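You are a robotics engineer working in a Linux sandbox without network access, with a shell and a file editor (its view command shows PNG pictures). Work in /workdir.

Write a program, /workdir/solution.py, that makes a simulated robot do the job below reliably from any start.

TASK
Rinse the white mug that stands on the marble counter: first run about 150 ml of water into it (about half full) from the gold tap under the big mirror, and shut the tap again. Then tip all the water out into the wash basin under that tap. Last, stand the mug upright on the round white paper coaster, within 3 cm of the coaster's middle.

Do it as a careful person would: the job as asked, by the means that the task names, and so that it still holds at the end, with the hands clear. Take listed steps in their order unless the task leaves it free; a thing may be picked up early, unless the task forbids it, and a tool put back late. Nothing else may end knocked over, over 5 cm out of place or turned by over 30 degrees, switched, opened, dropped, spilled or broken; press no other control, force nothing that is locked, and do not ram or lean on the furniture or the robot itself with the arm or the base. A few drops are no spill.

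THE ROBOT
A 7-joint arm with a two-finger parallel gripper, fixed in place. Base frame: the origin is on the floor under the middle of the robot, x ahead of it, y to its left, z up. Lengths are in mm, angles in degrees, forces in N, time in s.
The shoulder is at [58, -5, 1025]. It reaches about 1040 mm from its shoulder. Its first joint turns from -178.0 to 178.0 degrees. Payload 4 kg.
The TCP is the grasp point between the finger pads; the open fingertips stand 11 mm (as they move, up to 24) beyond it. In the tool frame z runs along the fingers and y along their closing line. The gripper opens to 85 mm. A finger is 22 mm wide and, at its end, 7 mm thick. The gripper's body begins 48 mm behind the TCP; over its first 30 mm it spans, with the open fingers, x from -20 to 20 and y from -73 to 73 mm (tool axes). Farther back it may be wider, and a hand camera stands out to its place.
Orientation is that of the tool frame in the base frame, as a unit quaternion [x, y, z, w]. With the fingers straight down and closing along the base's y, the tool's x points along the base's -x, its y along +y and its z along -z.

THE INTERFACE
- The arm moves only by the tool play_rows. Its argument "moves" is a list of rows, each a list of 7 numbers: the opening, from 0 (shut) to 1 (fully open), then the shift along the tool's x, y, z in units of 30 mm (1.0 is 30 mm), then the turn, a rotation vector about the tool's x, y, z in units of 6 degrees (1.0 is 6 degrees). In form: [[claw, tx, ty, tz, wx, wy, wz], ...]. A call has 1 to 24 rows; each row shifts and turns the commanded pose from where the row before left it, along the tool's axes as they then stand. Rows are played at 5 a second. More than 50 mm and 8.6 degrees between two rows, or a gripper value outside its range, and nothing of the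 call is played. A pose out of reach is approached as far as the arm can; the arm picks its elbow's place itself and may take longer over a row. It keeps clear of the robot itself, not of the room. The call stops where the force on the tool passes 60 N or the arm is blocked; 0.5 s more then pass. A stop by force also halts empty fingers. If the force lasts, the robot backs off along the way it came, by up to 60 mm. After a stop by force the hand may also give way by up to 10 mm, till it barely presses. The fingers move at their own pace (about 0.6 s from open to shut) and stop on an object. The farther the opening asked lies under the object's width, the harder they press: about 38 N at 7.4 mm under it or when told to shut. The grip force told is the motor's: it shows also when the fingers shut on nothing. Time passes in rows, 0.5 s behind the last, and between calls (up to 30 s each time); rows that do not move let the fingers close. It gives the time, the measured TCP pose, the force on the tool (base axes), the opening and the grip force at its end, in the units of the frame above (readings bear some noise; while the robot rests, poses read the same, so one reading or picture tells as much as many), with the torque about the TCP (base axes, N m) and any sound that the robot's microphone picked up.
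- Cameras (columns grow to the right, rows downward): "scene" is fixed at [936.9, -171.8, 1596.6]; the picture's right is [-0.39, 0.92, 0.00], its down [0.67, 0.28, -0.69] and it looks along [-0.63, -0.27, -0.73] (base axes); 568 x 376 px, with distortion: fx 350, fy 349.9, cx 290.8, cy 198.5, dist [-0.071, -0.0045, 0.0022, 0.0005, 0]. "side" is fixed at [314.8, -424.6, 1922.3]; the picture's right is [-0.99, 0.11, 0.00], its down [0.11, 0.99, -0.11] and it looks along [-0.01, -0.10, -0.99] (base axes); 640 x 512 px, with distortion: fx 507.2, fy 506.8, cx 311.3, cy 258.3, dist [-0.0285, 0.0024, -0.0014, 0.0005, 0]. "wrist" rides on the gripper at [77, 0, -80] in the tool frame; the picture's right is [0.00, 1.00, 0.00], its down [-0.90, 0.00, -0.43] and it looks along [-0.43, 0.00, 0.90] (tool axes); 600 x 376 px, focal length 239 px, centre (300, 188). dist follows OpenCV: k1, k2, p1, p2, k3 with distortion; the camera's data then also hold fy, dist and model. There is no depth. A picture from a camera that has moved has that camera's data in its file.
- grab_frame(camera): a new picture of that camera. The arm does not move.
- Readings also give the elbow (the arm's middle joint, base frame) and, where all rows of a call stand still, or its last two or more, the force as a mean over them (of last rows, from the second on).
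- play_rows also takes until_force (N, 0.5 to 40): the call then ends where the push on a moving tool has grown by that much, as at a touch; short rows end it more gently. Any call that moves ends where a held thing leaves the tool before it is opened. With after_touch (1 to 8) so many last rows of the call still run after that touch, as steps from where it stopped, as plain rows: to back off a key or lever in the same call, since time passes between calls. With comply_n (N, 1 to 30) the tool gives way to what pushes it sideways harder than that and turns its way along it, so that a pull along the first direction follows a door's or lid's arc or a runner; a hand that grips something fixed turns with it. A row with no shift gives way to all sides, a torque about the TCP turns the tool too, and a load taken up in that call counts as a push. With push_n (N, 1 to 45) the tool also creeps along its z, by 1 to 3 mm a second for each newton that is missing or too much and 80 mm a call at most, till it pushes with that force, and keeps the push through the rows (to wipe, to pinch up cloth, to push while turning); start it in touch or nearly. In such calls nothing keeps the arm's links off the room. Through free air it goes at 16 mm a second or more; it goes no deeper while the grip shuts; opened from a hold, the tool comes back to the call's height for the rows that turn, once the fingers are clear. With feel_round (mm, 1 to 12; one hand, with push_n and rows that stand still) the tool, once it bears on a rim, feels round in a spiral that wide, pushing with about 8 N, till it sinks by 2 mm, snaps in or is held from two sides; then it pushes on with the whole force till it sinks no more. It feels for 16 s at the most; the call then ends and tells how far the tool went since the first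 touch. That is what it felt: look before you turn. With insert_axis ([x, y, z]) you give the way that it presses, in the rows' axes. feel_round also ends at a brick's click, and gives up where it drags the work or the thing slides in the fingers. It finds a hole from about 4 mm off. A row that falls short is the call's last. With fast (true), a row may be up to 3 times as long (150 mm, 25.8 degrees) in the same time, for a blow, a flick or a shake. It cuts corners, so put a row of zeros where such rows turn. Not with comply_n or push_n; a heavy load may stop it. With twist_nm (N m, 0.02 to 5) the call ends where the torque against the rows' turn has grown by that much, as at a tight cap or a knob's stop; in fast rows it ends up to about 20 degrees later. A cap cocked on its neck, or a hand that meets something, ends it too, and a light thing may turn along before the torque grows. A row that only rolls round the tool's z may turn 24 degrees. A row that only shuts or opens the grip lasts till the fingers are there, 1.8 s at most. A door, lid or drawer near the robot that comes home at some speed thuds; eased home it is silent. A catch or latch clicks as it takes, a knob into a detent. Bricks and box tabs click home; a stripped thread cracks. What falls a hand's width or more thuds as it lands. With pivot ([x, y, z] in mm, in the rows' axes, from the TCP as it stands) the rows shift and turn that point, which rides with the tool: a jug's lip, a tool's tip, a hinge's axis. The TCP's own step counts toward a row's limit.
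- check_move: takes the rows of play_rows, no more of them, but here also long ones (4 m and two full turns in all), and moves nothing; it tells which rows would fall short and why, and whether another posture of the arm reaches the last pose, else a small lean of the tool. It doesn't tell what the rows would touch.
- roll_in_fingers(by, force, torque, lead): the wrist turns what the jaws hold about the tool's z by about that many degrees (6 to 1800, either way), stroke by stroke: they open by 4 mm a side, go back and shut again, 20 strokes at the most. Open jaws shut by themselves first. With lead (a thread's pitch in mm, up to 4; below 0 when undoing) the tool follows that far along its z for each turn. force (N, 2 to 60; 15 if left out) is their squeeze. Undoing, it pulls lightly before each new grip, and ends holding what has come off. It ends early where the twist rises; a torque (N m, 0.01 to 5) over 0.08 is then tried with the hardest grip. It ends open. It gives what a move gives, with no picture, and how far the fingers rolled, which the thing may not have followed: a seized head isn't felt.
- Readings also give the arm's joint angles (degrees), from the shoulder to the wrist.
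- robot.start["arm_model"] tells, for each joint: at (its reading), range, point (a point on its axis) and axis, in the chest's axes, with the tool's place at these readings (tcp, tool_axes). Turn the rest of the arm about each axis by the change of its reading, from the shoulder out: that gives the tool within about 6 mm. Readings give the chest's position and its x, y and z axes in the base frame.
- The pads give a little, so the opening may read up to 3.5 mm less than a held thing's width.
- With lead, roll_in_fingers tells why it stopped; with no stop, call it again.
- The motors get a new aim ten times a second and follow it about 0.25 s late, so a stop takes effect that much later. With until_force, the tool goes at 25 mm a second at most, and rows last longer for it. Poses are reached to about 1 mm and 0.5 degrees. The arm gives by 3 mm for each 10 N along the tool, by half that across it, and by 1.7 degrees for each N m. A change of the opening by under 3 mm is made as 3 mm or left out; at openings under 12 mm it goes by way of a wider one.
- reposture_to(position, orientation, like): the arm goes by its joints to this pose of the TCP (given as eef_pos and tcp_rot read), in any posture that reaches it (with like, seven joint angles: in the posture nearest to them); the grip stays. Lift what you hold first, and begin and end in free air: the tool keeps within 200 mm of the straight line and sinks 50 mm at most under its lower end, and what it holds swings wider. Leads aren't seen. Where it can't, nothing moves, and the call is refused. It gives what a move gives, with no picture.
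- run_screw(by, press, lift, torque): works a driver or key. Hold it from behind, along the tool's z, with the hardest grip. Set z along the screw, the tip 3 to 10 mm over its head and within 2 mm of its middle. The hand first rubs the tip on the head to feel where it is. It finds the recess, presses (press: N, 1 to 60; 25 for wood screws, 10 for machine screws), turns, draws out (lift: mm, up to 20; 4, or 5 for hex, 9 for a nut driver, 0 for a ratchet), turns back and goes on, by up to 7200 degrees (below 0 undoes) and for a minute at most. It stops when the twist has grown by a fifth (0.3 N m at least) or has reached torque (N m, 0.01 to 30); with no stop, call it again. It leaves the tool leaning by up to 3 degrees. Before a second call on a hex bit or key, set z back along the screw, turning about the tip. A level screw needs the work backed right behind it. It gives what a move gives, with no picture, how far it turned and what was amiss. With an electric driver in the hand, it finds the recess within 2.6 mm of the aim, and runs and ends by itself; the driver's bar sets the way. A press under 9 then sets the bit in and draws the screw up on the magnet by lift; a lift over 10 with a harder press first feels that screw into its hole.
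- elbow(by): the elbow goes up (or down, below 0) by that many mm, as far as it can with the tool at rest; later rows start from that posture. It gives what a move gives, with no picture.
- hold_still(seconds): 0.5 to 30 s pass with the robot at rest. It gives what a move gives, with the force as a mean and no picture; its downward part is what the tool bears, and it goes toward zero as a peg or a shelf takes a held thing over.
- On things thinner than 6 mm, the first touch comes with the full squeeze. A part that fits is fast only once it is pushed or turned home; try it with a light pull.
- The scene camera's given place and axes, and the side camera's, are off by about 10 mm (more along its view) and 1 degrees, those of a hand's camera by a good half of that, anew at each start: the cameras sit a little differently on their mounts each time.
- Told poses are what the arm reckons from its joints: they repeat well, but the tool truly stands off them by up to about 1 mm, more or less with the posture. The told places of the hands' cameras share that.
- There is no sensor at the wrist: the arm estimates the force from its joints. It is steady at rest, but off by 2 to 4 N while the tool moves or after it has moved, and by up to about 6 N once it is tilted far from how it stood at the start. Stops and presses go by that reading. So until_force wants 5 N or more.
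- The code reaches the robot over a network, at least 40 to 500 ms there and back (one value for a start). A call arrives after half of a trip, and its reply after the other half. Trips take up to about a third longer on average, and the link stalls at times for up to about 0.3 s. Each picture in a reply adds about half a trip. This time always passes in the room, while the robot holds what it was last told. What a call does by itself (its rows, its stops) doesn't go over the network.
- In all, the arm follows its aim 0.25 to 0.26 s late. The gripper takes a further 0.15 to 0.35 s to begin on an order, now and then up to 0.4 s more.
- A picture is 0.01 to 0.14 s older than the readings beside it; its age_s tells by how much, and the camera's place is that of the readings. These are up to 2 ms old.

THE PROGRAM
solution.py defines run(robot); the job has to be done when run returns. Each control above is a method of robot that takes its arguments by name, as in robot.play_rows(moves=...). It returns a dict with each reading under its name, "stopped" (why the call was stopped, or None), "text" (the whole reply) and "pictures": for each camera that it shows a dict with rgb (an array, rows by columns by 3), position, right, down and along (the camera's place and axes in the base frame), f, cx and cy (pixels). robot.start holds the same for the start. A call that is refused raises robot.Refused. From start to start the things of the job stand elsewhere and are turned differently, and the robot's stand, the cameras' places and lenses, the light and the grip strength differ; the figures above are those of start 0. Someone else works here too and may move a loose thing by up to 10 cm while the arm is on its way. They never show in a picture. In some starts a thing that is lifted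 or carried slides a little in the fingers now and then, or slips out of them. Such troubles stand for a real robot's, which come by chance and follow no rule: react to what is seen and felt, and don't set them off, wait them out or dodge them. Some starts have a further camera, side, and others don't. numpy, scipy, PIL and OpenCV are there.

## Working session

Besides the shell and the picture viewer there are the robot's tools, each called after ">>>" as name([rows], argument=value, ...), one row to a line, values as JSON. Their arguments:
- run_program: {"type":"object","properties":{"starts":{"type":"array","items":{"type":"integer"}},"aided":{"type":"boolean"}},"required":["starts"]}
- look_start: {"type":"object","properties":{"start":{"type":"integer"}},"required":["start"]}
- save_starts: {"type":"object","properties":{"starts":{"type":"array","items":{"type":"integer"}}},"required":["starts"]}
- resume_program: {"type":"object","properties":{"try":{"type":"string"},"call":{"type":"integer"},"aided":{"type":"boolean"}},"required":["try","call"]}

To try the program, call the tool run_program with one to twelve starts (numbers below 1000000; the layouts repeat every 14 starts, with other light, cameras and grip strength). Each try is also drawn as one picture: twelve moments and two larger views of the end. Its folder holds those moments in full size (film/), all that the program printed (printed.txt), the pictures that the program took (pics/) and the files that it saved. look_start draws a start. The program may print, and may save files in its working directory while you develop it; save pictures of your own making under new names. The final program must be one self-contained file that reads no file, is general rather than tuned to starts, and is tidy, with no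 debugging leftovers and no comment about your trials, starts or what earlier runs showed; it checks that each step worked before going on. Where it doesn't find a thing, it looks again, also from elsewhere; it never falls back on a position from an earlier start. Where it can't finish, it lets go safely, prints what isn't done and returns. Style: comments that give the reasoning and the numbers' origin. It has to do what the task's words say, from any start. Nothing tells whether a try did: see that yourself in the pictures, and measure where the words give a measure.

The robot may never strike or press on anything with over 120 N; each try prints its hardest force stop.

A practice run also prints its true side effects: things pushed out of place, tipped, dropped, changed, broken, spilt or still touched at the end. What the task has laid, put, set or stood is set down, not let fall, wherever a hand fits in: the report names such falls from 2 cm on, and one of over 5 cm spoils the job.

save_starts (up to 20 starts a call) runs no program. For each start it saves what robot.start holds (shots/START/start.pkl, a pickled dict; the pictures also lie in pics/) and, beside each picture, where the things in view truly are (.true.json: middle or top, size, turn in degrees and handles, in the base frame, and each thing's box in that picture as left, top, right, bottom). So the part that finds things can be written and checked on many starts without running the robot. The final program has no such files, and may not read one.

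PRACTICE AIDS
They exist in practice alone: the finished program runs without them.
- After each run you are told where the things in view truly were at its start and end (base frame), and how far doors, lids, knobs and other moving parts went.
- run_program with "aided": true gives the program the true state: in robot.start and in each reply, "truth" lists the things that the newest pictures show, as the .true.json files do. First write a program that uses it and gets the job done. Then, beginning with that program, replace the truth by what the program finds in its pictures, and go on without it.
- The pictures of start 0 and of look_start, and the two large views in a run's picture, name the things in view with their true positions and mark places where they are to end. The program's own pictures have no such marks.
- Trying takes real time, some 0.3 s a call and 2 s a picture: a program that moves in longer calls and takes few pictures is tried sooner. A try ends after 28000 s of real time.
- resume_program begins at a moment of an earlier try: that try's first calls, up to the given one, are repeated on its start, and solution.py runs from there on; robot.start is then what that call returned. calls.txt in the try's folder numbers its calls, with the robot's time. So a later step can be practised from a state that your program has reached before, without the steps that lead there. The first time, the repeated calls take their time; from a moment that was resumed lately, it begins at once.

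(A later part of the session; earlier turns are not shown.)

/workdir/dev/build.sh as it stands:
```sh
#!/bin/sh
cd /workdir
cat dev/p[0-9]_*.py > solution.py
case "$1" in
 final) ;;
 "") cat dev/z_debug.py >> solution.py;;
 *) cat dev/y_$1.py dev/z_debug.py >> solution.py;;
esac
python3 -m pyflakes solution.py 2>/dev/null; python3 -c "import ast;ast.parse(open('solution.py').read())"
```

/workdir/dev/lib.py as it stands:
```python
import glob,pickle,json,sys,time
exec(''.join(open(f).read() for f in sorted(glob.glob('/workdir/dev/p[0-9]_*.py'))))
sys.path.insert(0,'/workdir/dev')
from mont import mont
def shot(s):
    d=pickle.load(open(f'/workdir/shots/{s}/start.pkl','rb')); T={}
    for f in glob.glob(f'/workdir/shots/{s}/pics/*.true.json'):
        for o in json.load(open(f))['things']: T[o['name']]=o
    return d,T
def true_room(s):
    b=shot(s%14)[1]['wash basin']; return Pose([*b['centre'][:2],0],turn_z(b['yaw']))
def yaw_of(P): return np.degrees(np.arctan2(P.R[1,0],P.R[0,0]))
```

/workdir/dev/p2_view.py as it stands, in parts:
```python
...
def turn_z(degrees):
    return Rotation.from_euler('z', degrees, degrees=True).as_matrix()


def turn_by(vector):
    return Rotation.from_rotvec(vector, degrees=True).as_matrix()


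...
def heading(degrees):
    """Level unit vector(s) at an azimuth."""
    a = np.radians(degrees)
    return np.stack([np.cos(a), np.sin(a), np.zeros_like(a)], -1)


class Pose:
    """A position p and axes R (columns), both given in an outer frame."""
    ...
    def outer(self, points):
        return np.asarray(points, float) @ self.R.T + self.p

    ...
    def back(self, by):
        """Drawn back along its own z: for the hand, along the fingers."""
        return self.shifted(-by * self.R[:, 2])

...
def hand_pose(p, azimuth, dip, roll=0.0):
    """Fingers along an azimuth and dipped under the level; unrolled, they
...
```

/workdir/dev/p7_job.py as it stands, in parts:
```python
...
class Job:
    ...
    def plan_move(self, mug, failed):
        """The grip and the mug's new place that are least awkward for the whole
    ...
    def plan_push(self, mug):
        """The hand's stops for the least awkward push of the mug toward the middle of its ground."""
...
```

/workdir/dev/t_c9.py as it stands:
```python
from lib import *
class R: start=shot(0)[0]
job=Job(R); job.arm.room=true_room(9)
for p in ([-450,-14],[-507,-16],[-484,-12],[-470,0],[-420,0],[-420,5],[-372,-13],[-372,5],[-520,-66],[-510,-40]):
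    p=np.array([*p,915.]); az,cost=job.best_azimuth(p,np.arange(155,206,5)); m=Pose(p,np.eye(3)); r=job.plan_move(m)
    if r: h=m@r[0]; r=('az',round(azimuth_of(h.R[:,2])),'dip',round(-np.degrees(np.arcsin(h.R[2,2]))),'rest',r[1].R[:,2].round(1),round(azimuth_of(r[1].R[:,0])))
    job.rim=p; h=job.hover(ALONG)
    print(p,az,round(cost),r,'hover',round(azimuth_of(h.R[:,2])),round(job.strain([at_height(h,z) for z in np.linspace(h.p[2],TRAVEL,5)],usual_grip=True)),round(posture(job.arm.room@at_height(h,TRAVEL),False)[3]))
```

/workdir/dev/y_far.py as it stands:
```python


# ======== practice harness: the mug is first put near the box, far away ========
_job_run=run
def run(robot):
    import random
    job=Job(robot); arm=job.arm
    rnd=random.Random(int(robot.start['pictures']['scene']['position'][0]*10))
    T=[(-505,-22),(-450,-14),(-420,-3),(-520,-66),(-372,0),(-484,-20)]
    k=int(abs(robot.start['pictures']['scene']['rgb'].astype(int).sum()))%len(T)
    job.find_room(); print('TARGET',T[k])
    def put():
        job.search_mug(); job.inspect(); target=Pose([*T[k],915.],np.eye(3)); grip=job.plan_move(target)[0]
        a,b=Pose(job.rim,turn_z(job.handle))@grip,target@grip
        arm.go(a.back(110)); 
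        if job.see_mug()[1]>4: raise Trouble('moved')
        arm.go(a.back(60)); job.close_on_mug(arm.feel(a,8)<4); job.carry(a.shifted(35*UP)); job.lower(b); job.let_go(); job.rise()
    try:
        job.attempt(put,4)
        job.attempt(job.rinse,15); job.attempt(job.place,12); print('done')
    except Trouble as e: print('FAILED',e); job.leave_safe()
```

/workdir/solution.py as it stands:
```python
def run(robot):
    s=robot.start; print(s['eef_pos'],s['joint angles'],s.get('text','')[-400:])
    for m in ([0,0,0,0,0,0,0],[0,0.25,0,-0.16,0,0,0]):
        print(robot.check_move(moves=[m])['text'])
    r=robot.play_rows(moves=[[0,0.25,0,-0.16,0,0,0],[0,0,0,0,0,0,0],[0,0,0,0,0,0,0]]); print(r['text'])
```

```bash
cd /workdir && dev/build.sh && cd dev && cat > t_gap.py <<'E'
from lib import *
class R: start=shot(0)[0]
rng=np.random.default_rng(int(sys.argv[2]))
def frames():
  while True:
    k=rng.choice(['lying','lying','lying','lying','down','up','up','tilt','counter'])
    x,y=rng.uniform(-195,120),rng.uniform(-200,10); a=rng.uniform(0,360)
    if k=='counter': return k,hand_pose([rng.uniform(-540,-320),rng.uniform(-300,-50),COUNTER+39],a,0,rng.choice([-115,115])).back(-47.5)
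    if k=='lying': m=hand_pose([x,y,FLOOR+39],a,0,rng.choice([-115,115])).back(-47.5)
    if k=='down': m=Pose([x,y,FLOOR],turn_z(a)@turn_by([180,0,0]))
    if k=='up': m=Pose([x,y,FLOOR+95],turn_z(a))
    if k=='tilt': b=rng.uniform(0,360); m=hand_pose([*(DRAIN[:2]+33*heading(b)[:2]),737],b,-66,a).back(-47.5)
    P=m.outer(np.vstack([BODY,HANDLE]))
    if P[:,0].min()>-238 and P[:,1].min()>-240 and P[:,1].max()<62: return k,m
from collections import Counter
C=Counter(); T=[]
for n in range(int(sys.argv[1])):
    s=n%14; job=Job(R); job.arm.room=true_room(s); k,m=frames(); t=time.process_time()
    if job.plan_move(m,[]): res='grip'
    else:
        try: job.plan_push(m); res='push'
        except Trouble: res='NONE'; print(s,k,m.outer([0,0,-47.5]).round(),m.R[:,2].round(1),m.R[:,0].round(1))
    C[str(k),res]+=1; T.append(time.process_time()-t)
print(sorted(C.items(),key=str),'time',np.percentile(T,[50,90,100]).round(1))
E
sed -i 's/job.plan_move(m)/job.plan_move(m,[])/' t_c9.py t_cover.py; sed -i 's/job.plan_move(target)/job.plan_move(target,[])/' y_far.py
export OMP_NUM_THREADS=1 OPENBLAS_NUM_THREADS=1; (timeout 500 python3 t_gap.py 140 1 > /tmp/a0 &  timeout 500 python3 t_gap.py 140 2 > /tmp/a1; wait); cat /tmp/a0 /tmp/a1; python3 t_c9.py
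```

```text
[(('counter', 'grip'), 16), (('counter', 'push'), 3), (('down', 'grip'), 22), (('lying', 'grip'), 55), (('lying', 'push'), 6), (('tilt', 'grip'), 10), (('up', 'grip'), 28)] time [1.2 4.4 6.6]
5 counter [-527.  -55.  859.] [0.8 0.6 0. ] [-0.6  0.7 -0.4]
[(('counter', 'NONE'), 1), (('counter', 'grip'), 14), (('counter', 'push'), 4), (('down', 'grip'), 15), (('down', 'push'), 2), (('lying', 'grip'), 51), (('lying', 'push'), 4), (('tilt', 'grip'), 17), (('up', 'grip'), 32)] time [1.3 4.3 6.6]
[-450.  -14.  915.] 155 231 ('az', 165, 'dip', 33, 'rest', array([-0.,  0.,  1.]), 20) hover 150 4 34
[-507.  -16.  915.] 160 459 ('az', 150, 'dip', 33, 'rest', array([-0.,  0.,  1.]), 20) hover 140 130 17
[-484.  -12.  915.] 160 389 ('az', 150, 'dip', 33, 'rest', array([-0.,  0.,  1.]), 20) hover 140 24 27
[-470.    0.  915.] 160 485 None hover 140 21 28
[-420.    0.  915.] 155 227 ('az', 135, 'dip', 45, 'rest', array([-0.,  0.,  1.]), 20) hover 150 0 37
[-420.    5.  915.] 155 321 None hover 150 0 35
[-372.  -13.  915.] 160 36 ('az', 150, 'dip', 45, 'rest', array([-0.,  0.,  1.]), 20) hover 160 0 40
[-372.    5.  915.] 155 180 ('az', 135, 'dip', 45, 'rest', array([-0.,  0.,  1.]), 20) hover 160 7 33
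[-520.  -66.  915.] 160 345 ('az', 165, 'dip', 33, 'rest', array([-0.,  0.,  1.]), 20) hover 150 18 29
[-510.  -40.  915.] 160 345 ('az', 150, 'dip', 33, 'rest', array([-0.,  0.,  1.]), 20) hover 140 23 27
```

```bash
cd /workdir && ls dev runs && cat dev/build.sh && wc -l dev/p*.py
```

```text
dev:
base.py
build.sh
ds.py
e1.py
e2.py
e3.py
e4.py
e5.py
final_v1.py
fits.pkl
gaps1.pkl
gaps2.pkl
geo.py
held.pkl
kin.py
lib.py
mk_held.py
mont.py
mounts.pkl
old_p5_v2.txt
old_p6_v3.txt
old_p7_v1.txt
old_p7_v2.txt
old_p7_v3.txt
p1_head.py
p2_view.py
p3_room.py
p4_fit.py
p5_things.py
p6_arm.py
p7_job.py
r_held.sh
show.py
stand.pkl
sum_rough.py
t_54.py
t_bundle.py
t_c9.py
t_c9b.py
t_cover.py
t_drain.py
t_find.py
t_fit.py
t_fp.py
t_gap.py
t_h.py
t_held.py
t_held2.py
t_held3.py
t_held4.py
t_held5.py
t_plan.py
t_plan2.py
t_pose.py
t_push.py
t_q.py
t_rim.py
t_rough.py
t_run.py
t_stand.py
t_up.py
t_why.py
t_x.py
tr.sh
v_held.py
x_held.py
y_drop.py
y_far.py
y_off.py
y_shallow.py
y_slide.py
y_tilt.py
z_debug.py

runs:
002_start1
003_start12
004_start12
005_start12
006_start12
007_start0
007_start12
007_start8
008_start1
008_start16
008_start22
008_start25
008_start3
008_start5
008_start7
008_start9
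012_start0
012_start12
013_start1
013_start10
013_start11
013_start13
013_start2
013_start3
013_start4
013_start5
013_start6
013_start7
013_start8
013_start9
014_start0
014_start4
014_start8
015_start0
015_start4
015_start9
016_start0
016_start12
016_start3
016_start7
017_start1
017_start11
017_start13
017_start4
017_start6
017_start8
018_start11
018_start15
018_start2
018_start21
018_start4
018_start8
019_start14
019_start15
019_start16
019_start17
019_start18
019_start19
019_start20
019_start21
019_start22
019_start23
019_start24
019_start26
020_start27
020_start28
020_start29
020_start30
020_start31
020_start32
020_start33
020_start34
020_start35
020_start36
020_start37
020_start38
021_start31
021_start32
021_start34
021_start35
021_start39
021_start40
021_start41
021_start42
021_start43
021_start44
021_start45
021_start46
022_start11
022_start31
022_start34
023_start100
023_start101
023_start102
023_start103
023_start104
023_start105
023_start106
023_start107
023_start108
023_start109
023_start110
023_start111
024_start109
025_start0
025_start12
025_start3
025_start5
025_start8
025_start9
026_start47
026_start48
026_start49
026_start50
026_start51
026_start52
026_start53
026_start54
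027_start54
027_start55
027_start56
027_start57
027_start58
027_start59
027_start60
027_start61
028_start54
028_start62
028_start63
028_start64
028_start65
028_start66
028_start67
028_start68
029_start23
029_start37
029_start51
029_start65
029_start79
029_start9
030_start69
030_start70
030_start71
030_start72
030_start73
030_start74
030_start75
030_start76
030_start77
030_start78
031_start9
032_start74
#!/bin/sh
cd /workdir
cat dev/p[0-9]_*.py > solution.py
case "$1" in
 final) ;;
 "") cat dev/z_debug.py >> solution.py;;
 *) cat dev/y_$1.py dev/z_debug.py >> solution.py;;
esac
python3 -m pyflakes solution.py 2>/dev/null; python3 -c "import ast;ast.parse(open('solution.py').read())"
   56 dev/p1_head.py
  194 dev/p2_view.py
   86 dev/p3_room.py
   70 dev/p4_fit.py
  299 dev/p5_things.py
  147 dev/p6_arm.py
  769 dev/p7_job.py
 1621 total
```

```bash
cd /workdir && cat dev/p1_head.py dev/p2_view.py dev/p3_room.py dev/p4_fit.py
```

```text
"""Rinse the white mug under the gold tap and stand it on the paper coaster.

The plug in the drain stands on edge right under the tap, so the mug cannot be
stood there. With one hand the order is therefore: open the tap, hold the mug in
the stream, stand it aside in the basin, shut the tap, take the mug again, tip
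it out and stand it on the coaster.

Places are given in the room's frame, which is found anew from the pictures:
its origin is on the floor under the basin, x runs to the right along the
counter, y toward the mirror and z up. Lengths are in mm, angles in degrees.
"""
import copy

import cv2
import numpy as np
from scipy.ndimage import maximum_filter
from scipy.optimize import least_squares
from scipy.spatial.transform import Rotation

UP = np.array([0.0, 0.0, 1.0])

# The build of the washstand, triangulated from wrist pictures to about 1 mm.
COUNTER = 820.0                          # top of the marble
SEAM = 800.7                             # dark line where the basin meets the marble
FLOOR = 680.0                            # flat bottom of the basin
FRONT_Y = -368.3                         # front edge of the counter
JOINT_X = 372.0                          # dark joint between two slabs
OPENING = (-256.7, 256.7, -255.0, 77.0)  # cut-out for the basin: x from, to, y from, to
DRAIN, DRAIN_RADIUS = np.array([-4.5, -20.0, 678.0]), 20.9
KNOB = np.array([111.0, 174.0, 881.0])   # square, 50 mm wide; opens anticlockwise
STREAM = np.array([11.0, 2.0, 0.0])      # the water falls straight down here
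SPOUT_TOP = 1000.0

# What the hand and the mug must keep out of: x from, to, y from, to, z from, to.
SOLIDS = np.array([
    (-2000, -240, FRONT_Y, 300, 0, COUNTER),  # the counter around the basin,
    (240, 2000, FRONT_Y, 300, 0, COUNTER),    # with its walls' inward slope added
    (-240, 240, FRONT_Y, -243, 0, COUNTER),
    (-240, 240, 65, 300, 0, COUNTER),
    (-240, 240, FRONT_Y, 300, 0, FLOOR),
    (-634, -334, 49, 290, 0, 925),            # bamboo box
    (-493, -475, 29, 290, 0, 874),            # its drawer's knob
    (-12, 32, -17, 200, 930, SPOUT_TOP)])     # spout

# Where loose things can stand: x from, to, y from, to.
COUNTER_AREA = (-820, -270, -370, 40)
BASIN_AREA = (-210, 210, -215, 35)

# The mug and the coaster, measured in the same way.
MUG_HEIGHT = 95.0
MUG_WIDTH = 78.0     # as the fingers read it
MOUTH, OUTER = 36.5, 40.0  # inner and outer radius of the rim
BORE, DEPTH = 34.0, 86.0  # inner radius lower down, and the bottom's depth under the rim
COASTER = 49.0       # radius

WATER = 150.0        # ml, as asked


# ---------------------------------------------------------------- geometry

def turn_z(degrees):
    return Rotation.from_euler('z', degrees, degrees=True).as_matrix()


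def turn_by(vector):
    return Rotation.from_rotvec(vector, degrees=True).as_matrix()


def wrap(degrees):
    return (degrees + 180.0) % 360.0 - 180.0


def unit(vectors):
    return vectors / (np.linalg.norm(vectors, axis=-1, keepdims=True) + 1e-9)


def azimuth_of(vector):
    return np.degrees(np.arctan2(vector[1], vector[0]))


def heading(degrees):
    """Level unit vector(s) at an azimuth."""
    a = np.radians(degrees)
    return np.stack([np.cos(a), np.sin(a), np.zeros_like(a)], -1)


class Pose:
    """A position p and axes R (columns), both given in an outer frame."""

    def __init__(self, p, R):
        self.p, self.R = np.array(p, float), np.array(R, float)

    def outer(self, points):
        return np.asarray(points, float) @ self.R.T + self.p

    def inner(self, points):
        return (np.asarray(points, float) - self.p) @ self.R

    def __matmul__(self, other):
        return Pose(self.outer(other.p), self.R @ other.R)

    def inverse(self):
        return Pose(-self.R.T @ self.p, self.R.T)

    def shifted(self, by):
        return Pose(self.p + by, self.R)

    def back(self, by):
        """Drawn back along its own z: for the hand, along the fingers."""
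        return self.shifted(-by * self.R[:, 2])

    def turn_to(self, other):
        """The rotation vector to another pose, in this one's axes."""
        return Rotation.from_matrix(self.R.T @ other.R).as_rotvec(degrees=True)

    def is_near(self, other, distance, angle):
        return np.linalg.norm(other.p - self.p) < distance and np.linalg.norm(self.turn_to(other)) < angle

    def turned(self, by):
        """Turned about its own z."""
        return Pose(self.p, self.R @ turn_z(by))


UNMOVED = Pose(np.zeros(3), np.eye(3))


def hand_pose(p, azimuth, dip, roll=0.0):
    """Fingers along an azimuth and dipped under the level; unrolled, they
    close level and the camera is on top."""
    ahead, d = heading(azimuth), np.radians(dip)
    z = ahead * np.cos(d) - UP * np.sin(d)
    x = ahead * np.sin(d) + UP * np.cos(d)
    return Pose(p, np.column_stack([x, np.cross(z, x), z]) @ turn_z(roll))


# ---------------------------------------------------------------- pictures

class View:
    """A picture and the pose of its camera.

    It is kept as logarithms, so that differences do not depend on the light:
    `light` is the brightness and `warmth` is red over blue. Marble is warm,
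    gold is warmer, and the mug and the coaster are much less so.
    """

    def __init__(self, picture, tool=None):
        rgb = cv2.GaussianBlur(picture['rgb'].astype(np.float32), (0, 0), 0.7)
        log = np.log(rgb + 8.0)
        self.light = log.mean(2)
        self.warmth = cv2.GaussianBlur(log[..., 0] - log[..., 2], (0, 0), 0.8)
        axes = [picture[key] for key in ('right', 'down', 'along')]
        self.camera = Pose(picture['position'], np.column_stack(axes))
        self.focal = np.array([picture['f'], picture.get('fy', picture['f'])])
        self.centre = np.array([picture['cx'], picture['cy']])
        self.dist = picture.get('dist')
        self.tool = tool
        # The fingers fill two wedges in the lower part of a wrist picture.
        self.free = np.ones(self.light.shape, np.uint8)
        if tool is not None:
            v, u = np.indices(self.free.shape)
            aside = np.abs(u - self.centre[0])
            self.free[(v > 222) & (aside > 45) & (aside < 135 + 1.7 * (v - 222))] = 0

    def without(self, *bodies):
        """The view less what some convex bodies, each given by points, cover of it."""
        view = copy.copy(self)
        view.free = self.free.copy()
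        for pixels in map(self.project, bodies):
            pixels = np.clip(pixels[pixels[:, 0] > -1e4], -3000, 3000).astype(np.int32)
            if len(pixels):
                cv2.fillConvexPoly(view.free, cv2.convexHull(pixels), 0)
        return view

    def project(self, points, camera=None):
        local = (camera or self.camera).inner(points)
        xy = local[..., :2] / np.maximum(local[..., 2:], 1.0)
        if self.dist is not None:
            k1, k2, p1, p2, k3 = self.dist
            x, y = xy[..., 0], xy[..., 1]
            r = np.minimum(x * x + y * y, 2.0)  # the model folds back far outside the picture
            gain = 1 + r * (k1 + r * (k2 + r * k3))
            xy = np.stack([x * gain + 2 * p1 * x * y + p2 * (r + 2 * x * x),
                           y * gain + 2 * p2 * x * y + p1 * (r + 2 * y * y)], -1)
        return np.where(local[..., 2:] > 1.0, self.centre + self.focal * xy, -1e4)

    def sample(self, image, pixels, masked=True):
        """Values at a 2-d array of pixels; NaN outside the picture and on the fingers."""
        pixels = np.clip(pixels, -1e4, 1e4).astype(np.float32)
        values = cv2.remap(image, pixels, None, cv2.INTER_LINEAR, borderValue=np.nan)
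        if masked:
            values[cv2.remap(self.free, pixels, None, cv2.INTER_NEAREST) == 0] = np.nan
        return values

    def plan(self, image, z, xs, ys):
        """The picture as seen from straight above, true to scale at the height z."""
        x, y = np.meshgrid(xs, ys)
        return self.sample(image, self.project(np.stack([x, y, np.full(x.shape, z)], -1)))

    def around(self, image, centre, inner, outer):
        """The median over a level ring between two radii; NaN if it is out of sight."""
        values = self.sample(image, self.project([ring(centre, r) for r in np.linspace(inner, outer, 4)]))
        values = values[np.isfinite(values)]
        return np.median(values) if values.size > 16 else np.nan

    def edges(self, pixels, normals, reach, kind='step', masked=True):
        """Search along each normal for an edge: its offset in pixels and its contrast.

        A 'step' gets lighter along the normal, a 'line' is thin and dark, and
        at 'either' or 'warmth' the brightness or the colour changes either way.
        """
        steps = np.arange(-reach - 3.0, reach + 3.1, 0.5)
        where = pixels[:, None] + steps[None, :, None] * normals[:, None]
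        if kind == 'warmth':
            profile = self.sample(self.warmth, where, masked)
        else:  # on a linear scale: logarithms would pull an edge to its dark side
            profile = np.exp(self.sample(self.light, where, masked))
            profile /= profile.mean(1, keepdims=True)
        if kind == 'line':
            response = np.minimum(profile[:, :-8], profile[:, 8:]) - profile[:, 4:-4]
        else:
            response = profile[:, 6:-2] - profile[:, 2:-6]
        response = np.nan_to_num(response if kind in ('step', 'line') else np.abs(response))
        rows = np.arange(len(pixels))
        k = np.argmax(response[:, 1:-1], 1) + 1
        before, peak, after = (response[rows, k + i] for i in (-1, 0, 1))
        bend = before - 2 * peak + after
        offset = steps[k + 4] + 0.25 * (before - after) / np.minimum(bend, -1e-6)
        return offset, np.where((peak >= before) & (peak >= after), peak, 0.0)


def line(a, b, count):
    return np.linspace(np.array(a, float), np.array(b, float), count)


def ring(centre, radius, count=48):
    """A level circle; it runs clockwise, so its outside is on the left."""
    return centre + radius * heading(np.linspace(360, 0, count, endpoint=False))


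def arc(radius, start, end, count):
    return radius * heading(np.linspace(start, end, count))


def lattice(*axes):
    return np.stack(np.meshgrid(*axes), -1).reshape(-1, len(axes))


def left_normals(pixels):
    """Unit normals of a curve in a picture, toward its left side."""
    return unit(np.gradient(pixels, axis=-2))[..., ::-1] * [1, -1]


# ---------------------------------------------------------------- finding the basin

CELL = 6.0
GRID_X = np.arange(-1320.0, 1020.0, CELL)
GRID_Y = np.arange(0.0, 1080.0, CELL)
YAWS = np.arange(0.0, 360.0, 2.0)
# The robot stands before the counter with the basin in reach: these origins.
STANDS = (slice(*np.searchsorted(GRID_Y, [440, 860])), slice(*np.searchsorted(GRID_X, [-700, 600])))


def slide(grid, dx, dy):
    """The grid's values dx, dy mm away from each cell."""
    return np.roll(grid, (-int(round(dy / CELL)), -int(round(dx / CELL))), (0, 1))


def patch_mean(grid, x0, x1, y0, y1):
    """For each cell as the room's origin: the mean over that patch of the room."""
    size = (int((x1 - x0) / CELL) // 2 * 2 + 1, int((y1 - y0) / CELL) // 2 * 2 + 1)
    return slide(cv2.blur(grid, size), (x0 + x1) / 2, (y0 + y1) / 2)


def evidence(contrast, full, slack=0):
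    """A contrast as a vote from 0 to 1, allowed to lie `slack` cells off.
    What is out of sight gets a weak vote: it is neither found nor missing."""
    vote = np.nan_to_num(np.clip(contrast / full, 0, 1), nan=0.25)
    return cv2.dilate(vote, np.ones((2 * slack + 1,) * 2, np.uint8))


def basin_scores(view):
    """How well the fixed fittings match a picture, for each yaw and origin.

    The second basin and the mirror image have the same shape, but neither has
    both the counter's front edge before it and the dark joint on its right.
    """
    axis = np.arange(-1800.0, 1800.0, CELL / 2)
    layers = [(view.light, COUNTER), (view.light, FLOOR),
              (view.warmth, KNOB[2]), (view.warmth, SPOUT_TOP - 15)]
    plans = np.dstack([cv2.GaussianBlur(view.plan(image, z, axis, axis), (3, 3), 0) for image, z in layers])
    left, right, near, far = OPENING
    scores = []
    for yaw in YAWS:
        R = turn_z(yaw)[:2, :2]
        warp = np.column_stack([2 * R, (R @ [GRID_X[0], GRID_Y[0]] - axis[0]) / (CELL / 2)])
        top, floor, brass, gold = cv2.split(cv2.warpAffine(
            plans, warp, (len(GRID_X), len(GRID_Y)),
            flags=cv2.INTER_LINEAR | cv2.WARP_INVERSE_MAP, borderValue=[np.nan] * 4))
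        across_x = np.abs(slide(top, 6, 0) - slide(top, -6, 0))
        across_y = np.abs(slide(top, 0, 6) - slide(top, 0, -6))
        sides = evidence(across_x - 2 * across_y, 0.08, 1)
        ends = evidence(across_y - 2 * across_x, 0.08, 1)
        busy = evidence(np.hypot(across_x, across_y) - 0.04, 0.1)
        front = evidence(slide(top, 0, 12) - slide(top, 0, -12), 0.7)
        joint = evidence(np.minimum(slide(top, 12, 0), slide(top, -12, 0)) - top, 0.15, 1)
        around = [slide(floor, *step) for step in ((42, 0), (-42, 0), (0, 42), (0, -42))]
        drain = evidence(np.min(around, 0) - cv2.GaussianBlur(floor, (3, 3), 2), 0.6, 2)
        spout = evidence(gold - np.maximum(slide(gold, 72, 0), slide(gold, -72, 0)), 0.25, 1)
        knob = evidence(brass - np.maximum(slide(brass, 54, 0), slide(brass, 0, -90)), 0.25, 1)
        box = evidence(brass - slide(brass, 0, -260), 0.4)
        score = (2 * patch_mean(front, -550, JOINT_X, FRONT_Y, FRONT_Y)
                 + patch_mean(joint, JOINT_X, JOINT_X, -350, 100)
                 + 0.5 * sum(patch_mean(sides, x, x, near, far) for x in (left, right))
                 + 0.5 * sum(patch_mean(ends, left, right, y, y) for y in (near, far))
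                 + slide(drain, *DRAIN[:2])
                 + patch_mean(spout, 10, 10, 20, 150)
                 + 0.5 * slide(knob, *KNOB[:2])
                 + patch_mean(box, -620, -360, 70, 200) - patch_mean(box, -280, 330, -60, 40)
                 - patch_mean(busy, -300, 330, -345, -285)
                 - patch_mean(busy, left + 40, right - 40, near + 40, -80))
        scores.append(score[STANDS])
    return np.array(scores)


def rough_room(scores):
    """The best room frame from the scores of one or more pictures, and its lead
    over the best frame that is clearly another one."""
    # Cameras disagree by up to 3 cm and 2 degrees, so each may vote for its neighbours.
    total = sum(maximum_filter(s, (3, 9, 9), mode=('wrap', 'nearest', 'nearest')) + 0.5 * s
                for s in scores)
    k, j, i = np.unravel_index(np.argmax(total), total.shape)
    R = turn_z(YAWS[k])
    origin = R @ [GRID_X[STANDS[1]][i], GRID_Y[STANDS[0]][j], 0.0]
    rivals = total.copy()
    rivals[np.abs(wrap(YAWS - YAWS[k])) <= 8, max(j - 15, 0):j + 16, max(i - 20, 0):i + 21] = -np.inf
    return Pose(origin, R), (total[k, j, i] - rivals.max()) / 1.5


# ---------------------------------------------------------------- fitting the room

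def fittings(eye):
    """The fixed edges that a camera at this place sees well: (name, points, kind).

    A wall of the basin counts only where the camera looks at its face.
    """
    left, right, near, far = OPENING
    edges = [('front', line((-700, FRONT_Y, COUNTER), (340, FRONT_Y, COUNTER), 60), 'step'),
             ('joint', line((JOINT_X, -350, COUNTER), (JOINT_X, 80, COUNTER), 25), 'line'),
             ('drain', ring(DRAIN, DRAIN_RADIUS, 24), 'step')]
    walls = [(eye[0] > left + 100, (left, near + 15), (left, far - 15)),
             (eye[0] < right - 100, (right, far - 15), (right, near + 15)),
             (eye[1] < far - 100, (left + 15, far), (right - 15, far))]
    for facing, a, b in walls:
        if facing:
            edges.append(('wall', line((*a, COUNTER), (*b, COUNTER), 25), 'step'))
            edges.append(('seam', line((*a, SEAM), (*b, SEAM), 25), 'line'))
    return edges


# Lower and front edges of the open finger pads (tool frame), dark on their right.
PAD_EDGES = [line((-11, -43.3, -2), (-11, -43.3, -18), 10), line((-11, 43.3, -18), (-11, 43.3, -2), 10),
             line((11, -48, 8.4), (11, -44.3, 8.4), 5), line((11, 44.3, 8.4), (11, 48, 8.4), 5)]


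def fit_room(views, room, mount):
    """Fit the room's place and the wrist camera's true seat to wrist pictures.

    The camera is told to about 6 mm and 0.7 degrees only, too little for a mug
    that leaves 3.5 mm beside each finger. The fingers in the picture tie it to
    the hand, and the fittings from several sides settle the rest.
    Returns the room, the mount and the share of the edge points that match.
    """
    def unpack(x):
        return Pose(room.p + [x[0], x[1], 0], room.R @ turn_z(x[2])), Pose(x[3:6], turn_by(x[6:]))

    curves = [(view, *edge) for view in views for edge in fittings(room.inner(view.camera.p))]
    curves += [(view, 'pad', view.tool.outer(points), 'step') for view in views[:2] for points in PAD_EDGES]

    def drawn(x):
        place, seat = unpack(x)
        return [view.project(points if name == 'pad' else place.outer(points), view.camera @ seat)
                for view, name, points, _ in curves]

    def misfit(x, found, normals, weights, scale):
        errors = ((np.vstack(drawn(x)) - found) * normals).sum(1) * weights
        # Wrong edges count for little (Cauchy's loss); the limits of belief count in full.
        errors = scale * np.sign(errors) * np.sqrt(np.log1p((errors / scale) ** 2))
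        return np.concatenate([errors, x[:3] / [50, 50, 5], x[3:6] / 6, x[6:] / 0.7])

    x = np.concatenate([np.zeros(3), mount.p, Rotation.from_matrix(mount.R).as_rotvec(degrees=True)])
    for reach in (20, 10, 5, 3, 2.5):
        found, normals, weights, in_sight = [], [], [], []
        for (view, name, _, kind), pixels in zip(curves, drawn(x)):
            across = left_normals(pixels)
            offset, contrast = view.edges(pixels, across, reach, kind, masked=name != 'pad')
            # A wall's top and its seam lie a few pixels apart: they join once the fit is close.
            weights.append((contrast > 0.04) * (reach <= 5 or name not in ('wall', 'seam')))
            found.append(pixels + offset[:, None] * across)
            normals.append(across)
            in_sight.append(np.isfinite(view.sample(view.light, pixels[None], name != 'pad')[0]))
        found, normals, weights = np.vstack(found), np.vstack(normals), np.concatenate(weights)
        fit = least_squares(misfit, x, args=(found, normals, weights, max(0.5, reach / 5)),
                            x_scale='jac', max_nfev=20)
        x = fit.x
    matched = weights & (np.abs(fit.fun[:len(weights)]) < 0.65)
    return (*unpack(x), matched.sum() / max(np.concatenate(in_sight).sum(), 100))
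```

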